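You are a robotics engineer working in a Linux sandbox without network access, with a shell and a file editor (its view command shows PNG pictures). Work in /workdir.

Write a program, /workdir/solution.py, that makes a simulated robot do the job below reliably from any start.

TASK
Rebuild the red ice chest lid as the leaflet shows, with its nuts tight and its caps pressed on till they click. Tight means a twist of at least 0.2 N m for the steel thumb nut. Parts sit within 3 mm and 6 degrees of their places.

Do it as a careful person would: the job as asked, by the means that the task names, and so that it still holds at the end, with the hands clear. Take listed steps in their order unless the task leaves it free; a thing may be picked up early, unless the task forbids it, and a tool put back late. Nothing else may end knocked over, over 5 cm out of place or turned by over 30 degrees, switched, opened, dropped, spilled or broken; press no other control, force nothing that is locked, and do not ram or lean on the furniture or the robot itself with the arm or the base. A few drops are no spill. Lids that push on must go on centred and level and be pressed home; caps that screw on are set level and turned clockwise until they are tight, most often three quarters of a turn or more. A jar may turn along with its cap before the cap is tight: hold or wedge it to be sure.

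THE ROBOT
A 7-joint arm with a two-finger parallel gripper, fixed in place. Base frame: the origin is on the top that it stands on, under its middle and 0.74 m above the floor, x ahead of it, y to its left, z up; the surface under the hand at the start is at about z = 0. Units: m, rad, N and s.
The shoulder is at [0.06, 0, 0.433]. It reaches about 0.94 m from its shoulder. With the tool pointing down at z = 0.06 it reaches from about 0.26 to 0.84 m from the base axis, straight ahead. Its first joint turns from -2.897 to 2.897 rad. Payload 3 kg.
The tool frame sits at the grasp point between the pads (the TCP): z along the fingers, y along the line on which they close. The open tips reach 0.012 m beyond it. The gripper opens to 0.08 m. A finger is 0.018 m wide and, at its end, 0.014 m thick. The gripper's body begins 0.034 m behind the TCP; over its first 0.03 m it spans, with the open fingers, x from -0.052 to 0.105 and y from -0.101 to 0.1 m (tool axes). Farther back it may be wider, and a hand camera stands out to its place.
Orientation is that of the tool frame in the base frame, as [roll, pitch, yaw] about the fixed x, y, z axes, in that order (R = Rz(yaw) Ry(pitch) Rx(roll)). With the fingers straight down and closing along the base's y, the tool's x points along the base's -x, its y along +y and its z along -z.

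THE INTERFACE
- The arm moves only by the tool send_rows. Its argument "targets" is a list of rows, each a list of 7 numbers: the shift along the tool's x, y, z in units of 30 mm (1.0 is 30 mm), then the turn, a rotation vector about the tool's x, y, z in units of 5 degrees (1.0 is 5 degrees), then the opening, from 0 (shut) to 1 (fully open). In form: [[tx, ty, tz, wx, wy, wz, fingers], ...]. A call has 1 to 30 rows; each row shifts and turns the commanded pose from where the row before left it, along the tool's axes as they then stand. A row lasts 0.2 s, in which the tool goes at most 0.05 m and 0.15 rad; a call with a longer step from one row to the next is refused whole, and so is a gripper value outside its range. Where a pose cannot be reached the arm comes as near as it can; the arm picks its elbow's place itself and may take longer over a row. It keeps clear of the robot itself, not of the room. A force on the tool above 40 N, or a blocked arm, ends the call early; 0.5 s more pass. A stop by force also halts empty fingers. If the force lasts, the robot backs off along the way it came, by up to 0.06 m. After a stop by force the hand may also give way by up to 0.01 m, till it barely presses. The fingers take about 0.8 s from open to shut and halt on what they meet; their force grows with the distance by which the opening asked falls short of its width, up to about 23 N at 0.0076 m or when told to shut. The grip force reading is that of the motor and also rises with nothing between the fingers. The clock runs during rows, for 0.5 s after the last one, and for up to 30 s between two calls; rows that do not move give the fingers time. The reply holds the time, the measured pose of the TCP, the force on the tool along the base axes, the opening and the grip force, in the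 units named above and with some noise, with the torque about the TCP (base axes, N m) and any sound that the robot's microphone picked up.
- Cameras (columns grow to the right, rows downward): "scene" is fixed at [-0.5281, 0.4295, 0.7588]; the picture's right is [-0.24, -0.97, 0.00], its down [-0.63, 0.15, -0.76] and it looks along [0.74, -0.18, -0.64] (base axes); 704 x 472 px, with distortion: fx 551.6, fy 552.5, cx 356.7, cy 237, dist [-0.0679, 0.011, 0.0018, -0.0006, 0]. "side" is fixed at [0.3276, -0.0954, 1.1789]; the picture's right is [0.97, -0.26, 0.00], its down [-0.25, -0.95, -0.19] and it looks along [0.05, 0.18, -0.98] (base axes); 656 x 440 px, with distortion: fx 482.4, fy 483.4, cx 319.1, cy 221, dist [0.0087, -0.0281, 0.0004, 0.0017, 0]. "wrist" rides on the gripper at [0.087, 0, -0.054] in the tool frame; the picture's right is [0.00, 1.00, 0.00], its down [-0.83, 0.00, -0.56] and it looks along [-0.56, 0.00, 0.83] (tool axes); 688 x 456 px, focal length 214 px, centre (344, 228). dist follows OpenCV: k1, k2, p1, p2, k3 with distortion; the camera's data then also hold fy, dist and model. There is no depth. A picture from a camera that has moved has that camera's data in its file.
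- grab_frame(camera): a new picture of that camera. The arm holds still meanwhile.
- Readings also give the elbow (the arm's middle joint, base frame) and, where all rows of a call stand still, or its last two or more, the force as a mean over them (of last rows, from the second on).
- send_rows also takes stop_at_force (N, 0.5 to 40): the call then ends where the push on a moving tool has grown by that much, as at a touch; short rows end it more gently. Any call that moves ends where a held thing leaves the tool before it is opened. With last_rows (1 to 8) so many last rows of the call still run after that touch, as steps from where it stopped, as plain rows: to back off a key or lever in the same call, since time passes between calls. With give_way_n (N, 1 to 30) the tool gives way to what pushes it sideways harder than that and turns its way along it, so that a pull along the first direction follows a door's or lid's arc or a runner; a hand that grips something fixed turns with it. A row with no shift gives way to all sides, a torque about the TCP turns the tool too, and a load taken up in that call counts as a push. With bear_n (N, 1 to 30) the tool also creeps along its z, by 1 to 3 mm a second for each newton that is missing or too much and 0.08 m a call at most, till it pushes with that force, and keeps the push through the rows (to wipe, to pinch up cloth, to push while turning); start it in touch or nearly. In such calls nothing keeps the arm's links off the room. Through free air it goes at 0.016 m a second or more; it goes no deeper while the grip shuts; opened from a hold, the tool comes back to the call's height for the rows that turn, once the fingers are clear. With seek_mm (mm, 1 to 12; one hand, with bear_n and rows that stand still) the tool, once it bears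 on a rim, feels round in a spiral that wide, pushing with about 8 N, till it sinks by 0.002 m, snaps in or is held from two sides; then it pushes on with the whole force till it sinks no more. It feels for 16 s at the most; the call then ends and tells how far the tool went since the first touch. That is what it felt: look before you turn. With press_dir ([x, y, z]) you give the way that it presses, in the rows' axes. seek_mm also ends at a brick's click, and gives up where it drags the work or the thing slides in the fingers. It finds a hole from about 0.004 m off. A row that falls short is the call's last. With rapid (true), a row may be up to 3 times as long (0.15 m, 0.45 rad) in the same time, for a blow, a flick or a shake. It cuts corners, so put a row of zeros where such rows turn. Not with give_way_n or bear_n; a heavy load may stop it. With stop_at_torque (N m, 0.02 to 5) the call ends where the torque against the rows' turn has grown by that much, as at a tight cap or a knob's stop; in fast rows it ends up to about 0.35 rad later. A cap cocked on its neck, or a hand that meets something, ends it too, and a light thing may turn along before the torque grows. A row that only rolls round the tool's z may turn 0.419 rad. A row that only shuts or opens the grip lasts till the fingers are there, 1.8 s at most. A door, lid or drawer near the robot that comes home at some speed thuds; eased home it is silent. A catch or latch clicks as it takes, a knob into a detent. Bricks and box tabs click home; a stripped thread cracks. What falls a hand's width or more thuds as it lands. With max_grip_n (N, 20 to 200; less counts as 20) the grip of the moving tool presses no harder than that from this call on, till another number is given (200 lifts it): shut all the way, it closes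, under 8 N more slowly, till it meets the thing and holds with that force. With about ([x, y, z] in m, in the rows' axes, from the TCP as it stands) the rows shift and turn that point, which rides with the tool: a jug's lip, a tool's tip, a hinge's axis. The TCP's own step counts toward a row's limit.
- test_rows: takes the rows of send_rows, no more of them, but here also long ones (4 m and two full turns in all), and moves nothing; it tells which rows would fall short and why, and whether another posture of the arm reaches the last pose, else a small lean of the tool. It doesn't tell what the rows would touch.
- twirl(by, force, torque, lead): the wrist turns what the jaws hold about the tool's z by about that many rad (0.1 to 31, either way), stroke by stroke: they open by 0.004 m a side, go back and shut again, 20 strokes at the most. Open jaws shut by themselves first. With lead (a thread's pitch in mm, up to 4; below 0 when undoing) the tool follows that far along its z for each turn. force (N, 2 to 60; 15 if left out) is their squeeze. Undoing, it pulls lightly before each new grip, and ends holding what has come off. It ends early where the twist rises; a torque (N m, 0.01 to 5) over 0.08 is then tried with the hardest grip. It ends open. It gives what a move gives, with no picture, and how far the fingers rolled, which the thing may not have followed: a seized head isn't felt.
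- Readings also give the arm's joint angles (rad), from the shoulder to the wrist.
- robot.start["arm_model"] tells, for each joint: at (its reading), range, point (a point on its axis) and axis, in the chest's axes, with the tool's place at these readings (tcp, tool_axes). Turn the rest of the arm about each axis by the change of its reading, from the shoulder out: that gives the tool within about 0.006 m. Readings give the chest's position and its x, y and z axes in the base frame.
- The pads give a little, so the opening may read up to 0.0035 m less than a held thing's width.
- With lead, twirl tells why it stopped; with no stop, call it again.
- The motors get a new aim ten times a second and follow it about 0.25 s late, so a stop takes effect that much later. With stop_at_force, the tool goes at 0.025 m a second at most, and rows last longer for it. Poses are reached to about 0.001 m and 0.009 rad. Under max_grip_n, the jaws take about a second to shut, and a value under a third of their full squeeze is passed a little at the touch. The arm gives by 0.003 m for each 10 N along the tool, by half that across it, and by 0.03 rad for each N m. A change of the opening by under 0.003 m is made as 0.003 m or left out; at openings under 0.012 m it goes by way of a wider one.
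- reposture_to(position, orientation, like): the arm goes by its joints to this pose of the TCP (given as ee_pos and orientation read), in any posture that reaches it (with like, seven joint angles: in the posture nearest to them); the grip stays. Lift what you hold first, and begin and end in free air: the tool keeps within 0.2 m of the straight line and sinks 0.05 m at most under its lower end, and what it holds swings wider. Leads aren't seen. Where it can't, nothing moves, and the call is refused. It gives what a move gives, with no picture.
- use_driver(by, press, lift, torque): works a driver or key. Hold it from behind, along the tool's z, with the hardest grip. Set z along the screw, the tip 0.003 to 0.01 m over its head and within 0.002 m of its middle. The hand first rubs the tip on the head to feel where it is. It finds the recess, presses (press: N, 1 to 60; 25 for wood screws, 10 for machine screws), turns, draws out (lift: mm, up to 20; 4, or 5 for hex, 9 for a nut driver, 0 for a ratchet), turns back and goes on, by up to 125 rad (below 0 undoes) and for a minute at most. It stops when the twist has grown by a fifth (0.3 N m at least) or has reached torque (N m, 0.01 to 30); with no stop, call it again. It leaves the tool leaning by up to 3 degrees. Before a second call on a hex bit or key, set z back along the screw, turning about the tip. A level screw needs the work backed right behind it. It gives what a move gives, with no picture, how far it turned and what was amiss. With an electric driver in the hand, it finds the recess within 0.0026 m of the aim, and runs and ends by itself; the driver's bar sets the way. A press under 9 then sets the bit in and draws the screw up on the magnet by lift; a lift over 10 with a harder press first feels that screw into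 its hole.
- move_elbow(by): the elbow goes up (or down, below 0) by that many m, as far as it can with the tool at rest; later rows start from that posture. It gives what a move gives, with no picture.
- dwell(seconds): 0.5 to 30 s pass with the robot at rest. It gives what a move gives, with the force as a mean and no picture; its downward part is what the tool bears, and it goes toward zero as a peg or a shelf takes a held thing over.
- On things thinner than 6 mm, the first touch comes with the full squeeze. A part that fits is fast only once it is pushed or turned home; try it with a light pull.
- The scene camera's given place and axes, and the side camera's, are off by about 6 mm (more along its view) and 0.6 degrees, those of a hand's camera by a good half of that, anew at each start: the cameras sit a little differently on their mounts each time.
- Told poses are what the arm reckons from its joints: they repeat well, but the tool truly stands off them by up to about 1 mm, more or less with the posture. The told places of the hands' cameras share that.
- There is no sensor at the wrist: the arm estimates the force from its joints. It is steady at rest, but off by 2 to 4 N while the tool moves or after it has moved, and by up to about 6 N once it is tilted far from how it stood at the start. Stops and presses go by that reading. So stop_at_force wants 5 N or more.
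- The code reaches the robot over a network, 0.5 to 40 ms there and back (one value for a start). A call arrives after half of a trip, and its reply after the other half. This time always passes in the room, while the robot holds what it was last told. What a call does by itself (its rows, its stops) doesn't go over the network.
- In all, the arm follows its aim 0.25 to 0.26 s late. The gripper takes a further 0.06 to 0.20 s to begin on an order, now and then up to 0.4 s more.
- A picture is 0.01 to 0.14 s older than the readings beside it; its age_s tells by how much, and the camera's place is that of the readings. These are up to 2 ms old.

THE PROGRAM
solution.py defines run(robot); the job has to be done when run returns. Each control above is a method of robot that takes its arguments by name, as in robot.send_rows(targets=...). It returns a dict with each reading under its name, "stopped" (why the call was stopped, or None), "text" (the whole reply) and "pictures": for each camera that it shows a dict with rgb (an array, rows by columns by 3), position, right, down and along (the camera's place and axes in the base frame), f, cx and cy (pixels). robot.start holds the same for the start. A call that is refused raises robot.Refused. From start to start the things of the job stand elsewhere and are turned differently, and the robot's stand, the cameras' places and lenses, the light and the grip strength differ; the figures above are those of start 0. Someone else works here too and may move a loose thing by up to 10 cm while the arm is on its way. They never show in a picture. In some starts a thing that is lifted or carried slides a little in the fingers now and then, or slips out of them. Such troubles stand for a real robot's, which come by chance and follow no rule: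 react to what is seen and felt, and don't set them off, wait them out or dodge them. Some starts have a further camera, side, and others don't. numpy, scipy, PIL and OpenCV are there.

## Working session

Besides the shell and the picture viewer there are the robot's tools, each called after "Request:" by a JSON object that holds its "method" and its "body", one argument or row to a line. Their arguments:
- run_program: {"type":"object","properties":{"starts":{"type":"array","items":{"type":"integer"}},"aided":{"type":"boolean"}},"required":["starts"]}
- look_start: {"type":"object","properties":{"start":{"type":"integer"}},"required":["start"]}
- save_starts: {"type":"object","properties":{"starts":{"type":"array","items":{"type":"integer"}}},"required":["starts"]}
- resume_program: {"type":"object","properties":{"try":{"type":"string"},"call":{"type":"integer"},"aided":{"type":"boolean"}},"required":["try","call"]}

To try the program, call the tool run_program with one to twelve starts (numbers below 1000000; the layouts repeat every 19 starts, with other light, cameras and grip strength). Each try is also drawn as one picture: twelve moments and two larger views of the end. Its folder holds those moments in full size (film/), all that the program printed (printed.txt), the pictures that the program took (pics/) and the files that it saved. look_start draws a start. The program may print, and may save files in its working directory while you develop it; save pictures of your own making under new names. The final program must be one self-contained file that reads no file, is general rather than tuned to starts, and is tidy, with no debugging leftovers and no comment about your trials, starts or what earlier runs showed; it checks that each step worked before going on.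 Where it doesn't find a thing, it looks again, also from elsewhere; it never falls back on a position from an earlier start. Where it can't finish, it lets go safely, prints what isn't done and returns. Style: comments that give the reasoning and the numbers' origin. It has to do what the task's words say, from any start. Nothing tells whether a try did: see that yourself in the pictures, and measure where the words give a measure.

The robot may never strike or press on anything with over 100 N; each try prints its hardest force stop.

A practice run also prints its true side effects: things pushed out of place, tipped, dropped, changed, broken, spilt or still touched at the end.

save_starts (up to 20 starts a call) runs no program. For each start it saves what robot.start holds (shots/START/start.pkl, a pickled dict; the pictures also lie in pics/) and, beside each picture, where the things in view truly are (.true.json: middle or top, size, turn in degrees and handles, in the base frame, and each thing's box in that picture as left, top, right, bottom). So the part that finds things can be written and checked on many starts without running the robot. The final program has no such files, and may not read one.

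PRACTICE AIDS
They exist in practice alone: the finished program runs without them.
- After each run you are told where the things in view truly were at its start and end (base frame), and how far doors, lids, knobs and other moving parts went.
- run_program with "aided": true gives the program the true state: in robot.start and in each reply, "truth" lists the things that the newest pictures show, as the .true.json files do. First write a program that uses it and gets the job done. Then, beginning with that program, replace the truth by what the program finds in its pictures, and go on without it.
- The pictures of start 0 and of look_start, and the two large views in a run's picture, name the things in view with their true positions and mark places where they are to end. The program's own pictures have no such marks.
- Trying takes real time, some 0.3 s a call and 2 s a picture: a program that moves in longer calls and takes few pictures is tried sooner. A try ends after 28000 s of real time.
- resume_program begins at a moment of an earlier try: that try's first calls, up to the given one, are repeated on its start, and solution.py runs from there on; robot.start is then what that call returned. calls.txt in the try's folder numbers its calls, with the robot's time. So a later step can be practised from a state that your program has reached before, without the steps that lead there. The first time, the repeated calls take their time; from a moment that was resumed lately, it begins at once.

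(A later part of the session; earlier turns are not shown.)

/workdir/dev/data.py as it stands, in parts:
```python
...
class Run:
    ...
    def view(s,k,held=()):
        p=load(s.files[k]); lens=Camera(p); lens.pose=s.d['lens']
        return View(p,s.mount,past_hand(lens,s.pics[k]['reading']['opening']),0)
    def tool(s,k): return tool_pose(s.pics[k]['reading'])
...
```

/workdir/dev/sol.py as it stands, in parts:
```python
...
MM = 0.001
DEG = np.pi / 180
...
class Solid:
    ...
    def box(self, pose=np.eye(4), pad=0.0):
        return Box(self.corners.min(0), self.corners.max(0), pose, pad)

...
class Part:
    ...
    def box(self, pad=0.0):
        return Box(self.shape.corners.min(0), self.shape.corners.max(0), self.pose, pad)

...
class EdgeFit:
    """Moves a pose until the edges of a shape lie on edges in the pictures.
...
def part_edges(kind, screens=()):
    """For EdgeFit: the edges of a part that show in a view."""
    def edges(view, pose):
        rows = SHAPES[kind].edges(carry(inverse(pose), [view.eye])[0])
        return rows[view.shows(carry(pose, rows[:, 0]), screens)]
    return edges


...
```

View /tmp/a.png

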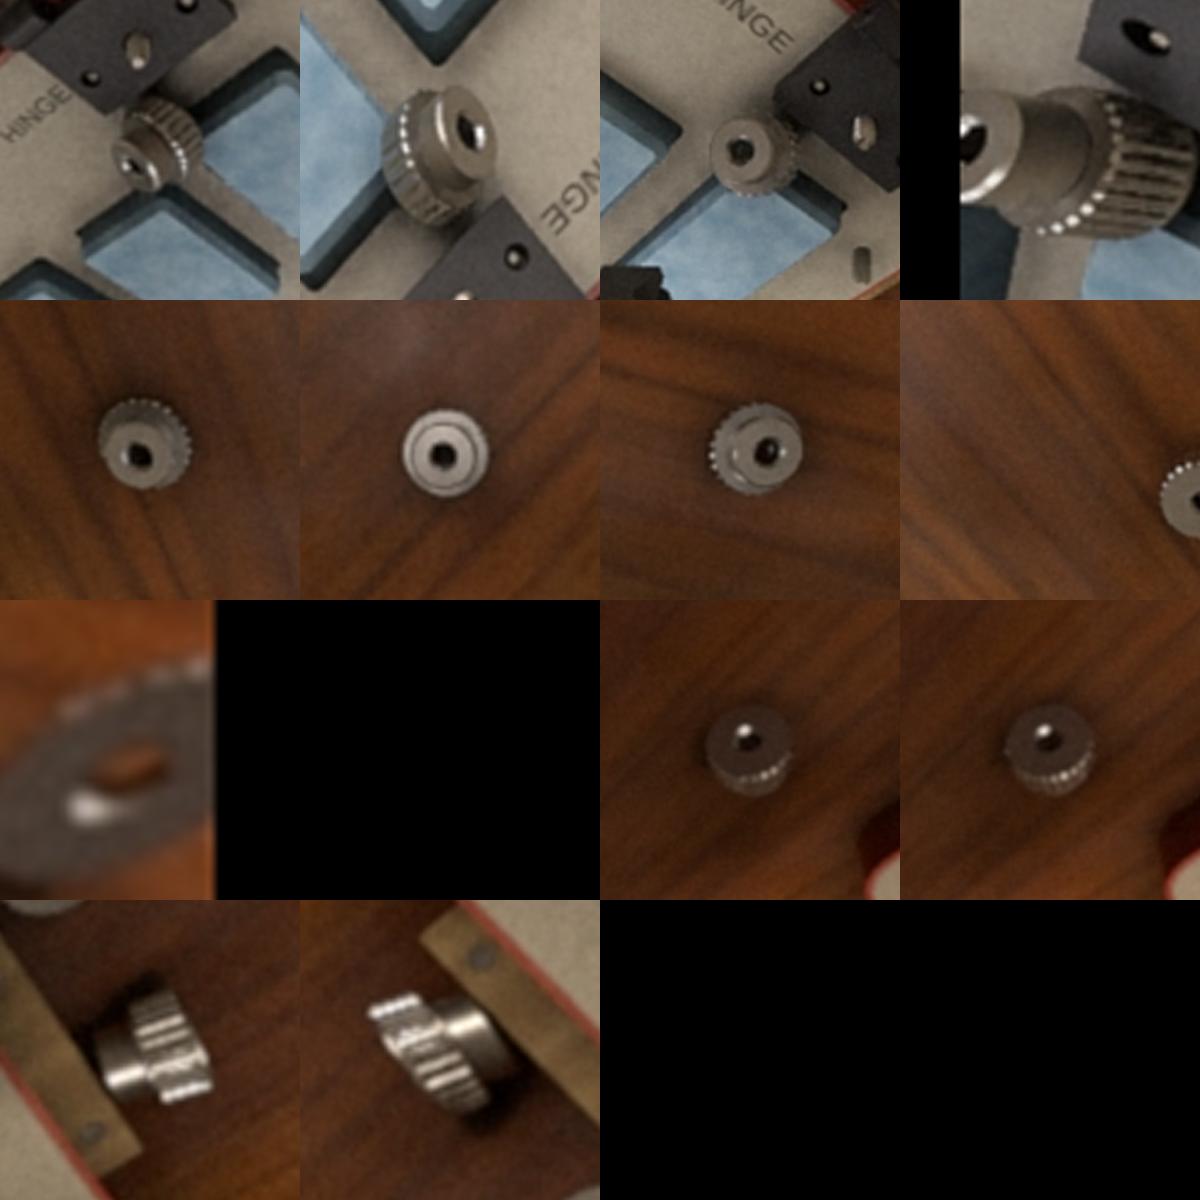

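```bash
cd /workdir/dev; cat > t_held3.py <<'EOF'
from data import *
import collections
res=collections.defaultdict(list)
for run in sorted(glob.glob('/workdir/runs/022_*')):
    R=Run(run.split('/')[-1])
    for k,p in enumerate(R.pics):
        if not p['held'] or not p['truth'] or (k and R.pics[k-1]['held'] and R.pics[k-1]['held'][0]==p['held'][0] and p['n']-R.pics[k-1]['n']<6): continue
        kind,H=p['held']; T=R.tool(k); part=Part(kind,T@H); c=part.box().frame[:3,3]
        ts=[t for t in p['truth'] if kind.split()[0] in t['name']]
        if not ts: continue
        t=min(ts,key=lambda t:np.linalg.norm(t['centre']-c)); e=T[:3,:3].T@(t['centre']-c)/MM
        if np.linalg.norm(e)>25: continue
        v=R.view(k)
        pivot=T.copy()
        f=EdgeFit([v],part_edges(kind),part.pose,(4*MM,0.5*MM,(10 if kind=='liner' else 3)*MM,0,6*DEG,0),pivot=pivot)
        m=T[:3,:3].T@(Part(kind,f.pose).box().frame[:3,3]-c)/MM
        res[kind].append((run[-7:],k,e,m,f.support,f.count,t['tilt'],(f.change*f.spread)[-1]/DEG,f.doubt/MM))
for kind,rows in res.items():
    print(kind)
    for r in rows: print('  ',r[0],r[1],'true',r[2].round(1),'meas',r[3].round(1),'err',(r[3]-r[2]).round(1),f'sup {r[4]:.2f} {r[5]} tilt {r[6]} pitch {r[7]:.1f}',r[8].round(1))
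EOF
python3 t_held3.py
```

```text
long foam
   _start1 21 true [-0.7 -0.7  0.4] meas [-0.9 -0.6  5. ] err [-0.2  0.1  4.6] sup 0.48 31 tilt 0 pitch -7.0 [ 0.3  0.2  0.3 10.7]
   _start1 37 true [-3.2 -0.1  0.8] meas [-2.9  0.1  0.3] err [ 0.3  0.2 -0.5] sup 0.65 22 tilt 0 pitch 2.9 [ 0.9  0.4  1.4 16.6]
   start10 16 true [1.8 0.4 0.9] meas [0.4 0.1 0.9] err [-1.4 -0.3 -0.1] sup 0.46 28 tilt 2 pitch 0.0 [0.2 0.1 0.2 8.6]
   start10 32 true [ 1.   1.4 -0.3] meas [-1.5 -0.1  0.4] err [-2.4 -1.5  0.7] sup 0.63 24 tilt 1 pitch -0.1 [ 0.8  0.4  1.5 19.1]
   start11 17 true [ 2.8  0.4 -0.1] meas [1.4 0.2 5.4] err [-1.4 -0.3  5.5] sup 0.45 29 tilt 0 pitch -8.2 [ 0.3  0.2  0.2 11.3]
   start11 33 true [ 3.1  0.7 -0. ] meas [-4.2  0.1  0.5] err [-7.3 -0.6  0.5] sup 0.61 35 tilt 1 pitch -2.5 [0.2 0.2 0.2 7.9]
   start12 17 true [ 1.7 -0.5 -0. ] meas [0.7 0.  0.2] err [-0.9  0.5  0.2] sup 0.42 16 tilt 1 pitch -0.1 [ 1.5  0.5  2.6 32.6]
   start12 29 true [-0.2 -0.2 -0.1] meas [ 0.8  0.1 -1.9] err [ 1.1  0.3 -1.7] sup 0.57 26 tilt 0 pitch 2.1 [0.3 0.2 0.4 8.2]
   start13 70 true [-0.2 -0.2 -0.4] meas [-1.4 -0.1  1.7] err [-1.2  0.1  2. ] sup 0.48 22 tilt 1 pitch -1.7 [ 0.3  0.3  0.6 13.2]
   start13 82 true [ 1.  -0.6  0.2] meas [-0.7 -0.1  2.3] err [-1.7  0.5  2.1] sup 0.53 25 tilt 0 pitch -1.7 [ 0.3  0.3  0.6 12.4]
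   start15 15 true [-1.2  0.7  2.7] meas [-2.1  0.5  5. ] err [-0.9 -0.2  2.4] sup 0.39 24 tilt 4 pitch -6.9 [ 0.3  0.2  0.3 13.9]
   start15 39 true [3.9 0.9 0.1] meas [ 3.6  0.1 -3. ] err [-0.2 -0.9 -3.1] sup 0.45 27 tilt 0 pitch 0.6 [0.2 0.2 0.2 9.4]
   _start2 15 true [ 0.7  0.  -0.5] meas [-2.4 -0.2  2.9] err [-3.1 -0.2  3.4] sup 0.44 22 tilt 0 pitch -3.0 [ 0.4  0.2  0.6 13.7]
   _start2 27 true [ 2.8 -0.2 -0.2] meas [2.3 0.  0.2] err [-0.5  0.2  0.4] sup 0.61 36 tilt 0 pitch 0.3 [0.2 0.1 0.2 8.4]
   _start6 20 true [ 1.1 -0.  -0. ] meas [-0.5  0.2  1. ] err [-1.6  0.2  1. ] sup 0.49 24 tilt 1 pitch -0.9 [ 0.4  0.3  0.7 13.4]
   _start6 32 true [-0.4 -0.2 -0.1] meas [-1.6 -0.1  1.4] err [-1.2  0.1  1.5] sup 0.61 30 tilt 0 pitch -0.7 [0.3 0.2 0.4 8.8]
   _start7 26 true [0.7 0.3 0.8] meas [ 0.8  0.  -0.3] err [ 0.1 -0.3 -1.1] sup 0.37 17 tilt 0 pitch 0.6 [ 0.4  0.3  0.7 14.3]
   _start7 38 true [ 0.3 -0.3 -0.1] meas [ 0.4 -0.1 -0.9] err [ 0.1  0.2 -0.8] sup 0.50 23 tilt 0 pitch 1.3 [0.3 0.2 0.4 8.1]
   _start9 28 true [ 1.1 -0.7 -0. ] meas [-0.9 -0.1  0.7] err [-1.9  0.6  0.8] sup 0.55 21 tilt 0 pitch -0.8 [ 1.   0.4  1.7 21.7]
   _start9 54 true [ 1.3 -0.5 -0.1] meas [ 0.1 -0.   1.6] err [-1.2  0.5  1.6] sup 0.53 26 tilt 0 pitch -0.9 [0.3 0.2 0.4 9.1]
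short foam
   _start1 25 true [ 0.1 -0.3 -0.1] meas [-1.3  0.2  0.7] err [-1.3  0.4  0.8] sup 0.62 24 tilt 0 pitch 0.1 [ 0.4  0.2  0.5 15.8]
   _start1 29 true [ 0.3 -0.7  0.8] meas [ 0.6 -0.3 -0.3] err [ 0.3  0.5 -1.1] sup 0.55 21 tilt 0 pitch 1.5 [ 0.4  0.2  0.6 15.6]
   start10 20 true [0.3 0.2 0.3] meas [ 0.1 -0.  -2.9] err [-0.3 -0.2 -3.3] sup 0.56 22 tilt 0 pitch -2.9 [ 0.4  0.3  0.7 21.9]
   start10 24 true [ 0.4 -0.7  0.4] meas [-1.3  0.1  0.6] err [-1.7  0.8  0.1] sup 0.56 25 tilt 0 pitch 2.0 [ 0.5  0.4  1.2 50.4]
   start11 25 true [1.2 0.9 0.2] meas [ 1.7  0.2 -2. ] err [ 0.5 -0.7 -2.2] sup 0.56 20 tilt 0 pitch 4.1 [ 0.4  0.2  0.6 16.7]
   start11 29 true [ 1.5  0.8 -0.5] meas [ 0.8 -0.1 -1.7] err [-0.7 -0.9 -1.2] sup 0.53 18 tilt 0 pitch 2.0 [ 0.4  0.2  0.5 12.3]
   start12 21 true [-0.2  0.5  0.5] meas [ 0.6  0.1 -3.9] err [ 0.8 -0.4 -4.3] sup 0.50 20 tilt 0 pitch -3.8 [ 0.4  0.3  0.7 20.2]
   start12 25 true [ 0.6 -0.3  0.7] meas [ 1.2  0.3 -0.9] err [ 0.6  0.6 -1.6] sup 0.57 23 tilt 1 pitch 2.4 [ 0.4  0.2  0.6 15.4]
   start13 74 true [ 1.6 -0.1  0.4] meas [-0.  0. -0.] err [-1.6  0.1 -0.5] sup 0.53 20 tilt 1 pitch -2.8 [ 0.4  0.2  0.6 18.2]
   start13 78 true [-1.5 -0.5  0.5] meas [-3.6  0.   0.4] err [-2.1  0.5 -0.1] sup 0.59 23 tilt 0 pitch 1.8 [ 0.7  0.5  1.8 81.8]
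   start15 19 true [ 0.2 -0.1  0.8] meas [-0.9  0.   0.7] err [-1.2  0.1 -0.1] sup 0.62 26 tilt 0 pitch 1.8 [ 0.6  0.5  1.4 63.9]
   start15 31 true [ 1.4  1.2 -0.6] meas [ 1.6  0.  -2. ] err [ 0.2 -1.2 -1.4] sup 0.57 24 tilt 0 pitch 4.0 [ 0.3  0.2  0.3 12.4]
   _start2 19 true [ 0.1  0.1 -0.3] meas [-0.9 -0.1 -0. ] err [-1.  -0.2  0.3] sup 0.67 24 tilt 1 pitch 0.8 [ 0.5  0.2  0.9 24.5]
   _start2 23 true [ 0.1 -0.  -0.4] meas [-1.9 -0.  -0.2] err [-2.  -0.   0.1] sup 0.58 22 tilt 1 pitch -6.2 [ 0.4  0.3  0.8 25.6]
   _start6 24 true [0.8 0.1 0.7] meas [-0.6 -0.   0.7] err [-1.4 -0.1  0.1] sup 0.68 30 tilt 0 pitch -0.7 [ 0.4  0.4  1.  53.5]
   _start6 28 true [0.7 0.3 0.3] meas [-1.   0.   1.2] err [-1.6 -0.2  0.9] sup 0.74 32 tilt 0 pitch 0.4 [ 0.4  0.4  0.9 46.4]
   _start7 30 true [ 1.1 -0.4  0.3] meas [ 0.7 -0.  -0.2] err [-0.4  0.4 -0.5] sup 0.53 19 tilt 0 pitch -0.2 [ 0.5  0.3  1.  26.6]
   _start7 34 true [ 0.4  0.2 -0.3] meas [-2.8  0.1  2.7] err [-3.2 -0.1  3. ] sup 0.53 21 tilt 1 pitch -3.5 [ 0.4  0.2  0.6 19.2]
   _start9 34 true [ 0.7 -0.1  0.6] meas [-1.1 -0.1  2.2] err [-1.8  0.   1.6] sup 0.50 23 tilt 0 pitch -2.8 [ 0.4  0.3  0.5 19.8]
   _start9 38 true [-1.3 -0.1 -0.2] meas [-0.9 -0.   0.3] err [0.4 0.1 0.6] sup 0.72 31 tilt 0 pitch 2.6 [ 0.4  0.4  1.  49. ]
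hinge
   start10 36 true [ 0.6 -0.1  1.1] meas [-2.   0.2  2. ] err [-2.7  0.3  0.9] sup 0.80 101 tilt 4 pitch 4.7 [0.6 0.1 0.5 9. ]
   start10 40 true [1.1 0.2 0.7] meas [-1.8  0.3  1.2] err [-3.   0.2  0.6] sup 0.83 105 tilt 4 pitch 4.3 [0.6 0.1 0.5 8.7]
   start11 37 true [1.8 0.5 0.3] meas [-0.7 -0.8  1.1] err [-2.5 -1.3  0.8] sup 0.79 99 tilt 0 pitch 0.1 [0.6 0.1 0.5 9.1]
   start11 41 true [-1.3 -0.1  1.9] meas [-1.8  0.5  2.1] err [-0.5  0.6  0.2] sup 0.66 107 tilt 4 pitch -3.5 [0.2 0.1 0.2 6.2]
   start12 33 true [-0.3 -0.3 -0.1] meas [-1.3  1.   0.8] err [-1.   1.4  0.9] sup 0.80 122 tilt 0 pitch 0.5 [0.3 0.1 0.2 6.3]
   start12 37 true [ 0.4 -0.1 -0.1] meas [-1.9 -0.6  0.7] err [-2.3 -0.4  0.8] sup 0.69 91 tilt 0 pitch 0.1 [ 0.7  0.1  0.6 10.5]
   start13 86 true [ 0.9 -0.3  0.2] meas [-0.7 -1.1  0.2] err [-1.5 -0.7 -0. ] sup 0.86 95 tilt 0 pitch 0.3 [0.7 0.1 0.6 9.4]
   start13 94 true [-0.9 -0.2 -0.3] meas [-1.8 -0.8  0.3] err [-0.8 -0.6  0.6] sup 0.75 101 tilt 0 pitch 0.1 [ 0.4  0.1  0.3 10.3]
   start15 43 true [1.1 0.7 0.3] meas [-2.   0.6  0.9] err [-3.1 -0.   0.6] sup 0.76 94 tilt 0 pitch 0.7 [ 0.7  0.1  0.6 10.5]
   start15 47 true [0.1 0.7 0.2] meas [-1.6  0.7  0.7] err [-1.8 -0.1  0.6] sup 0.79 97 tilt 0 pitch 1.1 [ 0.7  0.1  0.6 10.3]
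   _start2 31 true [-0.1 -0.9 -0.3] meas [-1.8 -0.5  0.4] err [-1.7  0.4  0.7] sup 0.80 98 tilt 0 pitch 0.8 [0.7 0.1 0.5 9.4]
   _start2 39 true [-0.5  0.3  0.4] meas [-2.2 -0.5  0.6] err [-1.7 -0.8  0.2] sup 0.80 129 tilt 0 pitch 0.0 [0.2 0.1 0.2 5.2]
   _start6 36 true [0.6 0.2 0.7] meas [-0.6  0.7  0.2] err [-1.1  0.6 -0.4] sup 0.78 101 tilt 0 pitch 1.0 [ 0.6  0.1  0.6 10.1]
   _start6 40 true [ 1.3 -0.4  0.5] meas [-0.7 -0.5  0.4] err [-2.1 -0.1 -0.1] sup 0.81 124 tilt 0 pitch 0.4 [0.2 0.1 0.2 5.6]
   _start7 42 true [ 1.6 -0.5  0.7] meas [-0.4  0.6  0.6] err [-2.   1.2 -0.1] sup 0.85 103 tilt 0 pitch 0.7 [0.7 0.1 0.5 9. ]
   _start7 46 true [-0.5 -0.8  1.4] meas [-1.   0.2  1.5] err [-0.4  1.   0.1] sup 0.93 121 tilt 0 pitch 0.0 [0.7 0.1 0.5 6.8]
   _start9 58 true [-0.3  0.4  0.1] meas [-1.4 -1.   0.9] err [-1.1 -1.4  0.8] sup 0.88 114 tilt 0 pitch 0.8 [0.6 0.1 0.5 9.2]
   _start9 62 true [-0.7  0.3 -0.2] meas [-2.2 -1.   0.5] err [-1.5 -1.2  0.7] sup 0.82 103 tilt 1 pitch 1.4 [0.6 0.1 0.5 9.5]
latch
   start10 44 true [ 0.2  0.3 -0.1] meas [-1.1  0.2  0. ] err [-1.3 -0.2  0.1] sup 0.58 87 tilt 0 pitch 0.0 [0.3 0.1 0.3 4.9]
   start11 45 true [ 0.2  0.4 -0.6] meas [-0.6 -0.6  0.2] err [-0.8 -1.   0.8] sup 0.74 111 tilt 0 pitch -0.8 [0.3 0.1 0.2 4.6]
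   start12 41 true [ 0.2 -0.  -0.5] meas [-0.4  0.8  0.3] err [-0.6  0.8  0.8] sup 0.79 115 tilt 0 pitch -0.5 [0.4 0.1 0.3 5.6]
   start13 98 true [-1.4  0.3  0.3] meas [-1.8  0.5  1.1] err [-0.5  0.3  0.8] sup 0.86 95 tilt 2 pitch 1.6 [ 0.4  0.1  0.4 13. ]
   start15 53 true [-0.3  0.3 -0.2] meas [-1.9  0.7  0.5] err [-1.6  0.4  0.7] sup 0.54 82 tilt 0 pitch 0.3 [0.4 0.1 0.3 5.1]
   _start2 43 true [-0.3 -0.4  0.5] meas [-1.2 -0.6  0.4] err [-0.8 -0.2 -0.1] sup 0.65 93 tilt 0 pitch -0.1 [0.4 0.1 0.3 5.2]
   _start6 44 true [1.2 0.3 0.1] meas [0.3 0.9 0.1] err [-0.9  0.6 -0. ] sup 0.68 104 tilt 0 pitch 0.0 [0.4 0.1 0.3 5. ]
   _start7 52 true [ 0.5  0.2 -0.3] meas [-0.6  0.4  0.5] err [-1.   0.2  0.8] sup 0.77 111 tilt 0 pitch -0.7 [0.5 0.1 0.4 4.9]
   _start9 66 true [-0.4 -0.3  0.8] meas [-0.2  0.1  0.6] err [ 0.1  0.4 -0.2] sup 0.76 107 tilt 0 pitch -0.3 [0.3 0.1 0.3 5.3]
nut
   start10 47 true [ 1.   1.  -0.3] meas [-1.3 -0.1  0.7] err [-2.3 -1.   1. ] sup 0.70 44 tilt 0 pitch -1.2 [ 0.8  0.2  0.6 14.9]
   start10 51 true [-1.3 -0.   0.8] meas [-0.   0.2 -0.7] err [ 1.2  0.2 -1.5] sup 0.57 33 tilt 0 pitch -2.9 [ 1.   0.2  0.8 16.1]
   start10 55 true [ 1.4  0.3 -0.5] meas [-2.4  0.9  1.5] err [-3.8  0.7  2. ] sup 0.61 38 tilt 0 pitch -0.8 [ 0.9  0.2  0.7 15.1]
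   start11 48 true [-0.3  0.9 -0.4] meas [-3.  -0.3  1.4] err [-2.7 -1.2  1.8] sup 0.62 33 tilt 0 pitch -0.9 [ 0.9  0.2  0.7 13.6]
   start13 101 true [-0.7  0.3  0.4] meas [-3.8  0.3  1.4] err [-3.2 -0.1  1. ] sup 0.63 33 tilt 0 pitch -1.1 [ 0.8  0.2  0.5 11.5]
   start13 105 true [ 2.2 -0.4  0. ] meas [-1.2 -0.5  1.5] err [-3.4 -0.1  1.5] sup 0.62 32 tilt 0 pitch -1.0 [ 0.9  0.2  0.7 13.2]
   start13 109 true [ 0.9  0.1 -0.2] meas [-2.7 -0.3  1. ] err [-3.5 -0.4  1.2] sup 0.62 32 tilt 0 pitch -1.1 [ 0.8  0.2  0.6 13.1]
   start15 56 true [-0.4  0.5 -0.2] meas [-3.5  0.2  1.3] err [-3.1 -0.2  1.5] sup 0.72 39 tilt 1 pitch -0.1 [ 0.9  0.2  0.7 15.2]
   start15 60 true [ 0.6 -0.2 -0.3] meas [-1.9  0.1  0.6] err [-2.5  0.3  0.9] sup 0.66 35 tilt 0 pitch -0.4 [ 1.1  0.3  0.8 16.1]
   _start2 52 true [0.2 0.1 0.1] meas [-2.3 -0.5  1.6] err [-2.5 -0.5  1.5] sup 0.68 39 tilt 0 pitch -0.8 [ 1.   0.2  0.7 15.9]
   _start2 56 true [ 0.7 -0.4  0.1] meas [-2.5 -0.4  0.7] err [-3.2 -0.   0.6] sup 0.57 32 tilt 0 pitch -0.4 [ 1.1  0.2  0.8 15.3]
   _start6 47 true [-0.2  0.1 -0.6] meas [-2.   0.5  0.6] err [-1.8  0.4  1.2] sup 0.69 40 tilt 0 pitch -0.5 [ 1.   0.2  0.8 14.6]
   _start6 78 true [ 0.2 -0.2 -0.5] meas [-1.2 -0.1  0.8] err [-1.3  0.1  1.3] sup 0.62 36 tilt 0 pitch -0.6 [ 0.9  0.2  0.7 13. ]
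   _start7 55 true [-0.8 -0.4  0.4] meas [-3.3  0.6  1.5] err [-2.5  1.   1.1] sup 0.64 36 tilt 0 pitch -1.0 [ 1.   0.2  0.7 14.4]
   _start7 93 true [0.5 0.6 0.2] meas [-3.1  0.3  1.9] err [-3.6 -0.3  1.7] sup 0.61 33 tilt 0 pitch -1.0 [ 0.8  0.2  0.6 17.3]
   _start7 139 true [ 0.9  0.3 -0.8] meas [-2.3  0.7  1.2] err [-3.3  0.3  2. ] sup 0.62 34 tilt 0 pitch -1.1 [ 1.1  0.2  0.8 15.2]
liner
   start10 60 true [-0.2  1.3  0.1] meas [-1.1 -0.4  0.3] err [-0.9 -1.7  0.2] sup 0.80 59 tilt 0 pitch -0.1 [0.8 0.1 0.2 2.4]
   start10 70 true [ 1.5 -0.5 -0.6] meas [-1.1  0.5 -0.3] err [-2.6  1.1  0.3] sup 0.78 57 tilt 0 pitch -0.2 [0.7 0.1 0.2 2.3]
   start13 116 true [ 2.4 -0.1 -0.5] meas [-0.4  0.4  0.2] err [-2.9  0.4  0.7] sup 0.75 39 tilt 0 pitch 0.2 [0.6 0.1 0.2 2.9]
   start13 123 true [ 0.6  0.3 -0.8] meas [-2.6 -0.3  0.1] err [-3.2 -0.5  0.9] sup 0.92 56 tilt 0 pitch -0.0 [0.5 0.1 0.1 2. ]
   start13 131 true [ 0.1  0.4 -0.5] meas [-0.5  0.2  0.4] err [-0.7 -0.2  0.9] sup 0.79 50 tilt 0 pitch -0.0 [0.5 0.1 0.1 2.4]
   start13 137 true [ 0.4  0.3 -0.7] meas [-3.3 -0.2  0.2] err [-3.6 -0.6  0.9] sup 0.95 58 tilt 0 pitch 0.1 [0.5 0.1 0.1 2.1]
   start13 143 true [ 1.1 -0.1 -0.5] meas [-2.5  0.   0.1] err [-3.7  0.1  0.6] sup 0.90 54 tilt 0 pitch 0.0 [0.4 0.1 0.1 2.3]
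   start13 149 true [ 1.8 -0.1  3.3] meas [-2.4  0.1  4.3] err [-4.2  0.2  1. ] sup 0.80 52 tilt 0 pitch -0.0 [0.5 0.1 0.2 2.7]
   start13 155 true [ 0.1  0.  -1. ] meas [-1.1  0.1  0.4] err [-1.1  0.1  1.4] sup 0.83 52 tilt 0 pitch 0.0 [0.6 0.1 0.1 2.2]
   start13 161 true [ 0.3  0.3 -1.1] meas [-3.8 -0.1  0. ] err [-4.1 -0.4  1.1] sup 0.89 55 tilt 0 pitch 0.0 [0.5 0.1 0.1 2.3]
   start13 167 true [ 0.8 -0.4 -0.8] meas [-3.   0.1  0.1] err [-3.7  0.6  0.8] sup 0.95 58 tilt 0 pitch 0.0 [0.5 0.1 0.1 2.1]
   start13 175 true [ 0.1  0.5 -0.9] meas [-0.9  0.3  0.1] err [-1.  -0.2  1. ] sup 0.83 52 tilt 0 pitch 0.0 [0.7 0.1 0.1 2.3]
   _start7 171 true [ 1.3  0.4 -0.6] meas [1.  0.8 0.5] err [-0.3  0.3  1.1] sup 0.81 57 tilt 0 pitch -0.0 [0.5 0.1 0.1 2.3]
   _start7 179 true [-0.4  0.1 -1.2] meas [-3.7  0.5  0.2] err [-3.3  0.3  1.4] sup 0.86 60 tilt 0 pitch -0.1 [0.6 0.1 0.1 2.1]
   _start7 191 true [-0.5  0.7 12.4] meas [ 2.3 -0.1  4.2] err [ 2.8 -0.9 -8.2] sup 0.55 41 tilt 0 pitch -0.3 [0.6 0.1 0.2 2.8]
cap
   start10 78 true [-0.8 -0.5 -0.8] meas [-1.3  0.2 -0.2] err [-0.5  0.8  0.7] sup 0.55 11 tilt 1 pitch -3.8 [ 2.4  0.3  2.  41.8]
   start10 81 true [-1.   0.4  0.1] meas [-3.6 -0.2  3.1] err [-2.7 -0.6  2.9] sup 0.78 18 tilt 0 pitch -1.4 [ 1.5  0.3  1.2 33. ]
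   start10 84 true [-0.   0.9 -0. ] meas [-3.1 -0.1  2.6] err [-3.  -1.   2.6] sup 0.65 15 tilt 0 pitch -3.0 [ 1.9  0.2  1.6 44.8]
   start10 94 true [-1.3  0.9 -0.3] meas [-4.2  0.5  2.9] err [-2.9 -0.4  3.2] sup 0.68 17 tilt 1 pitch -2.7 [ 1.7  0.2  1.4 40. ]
```

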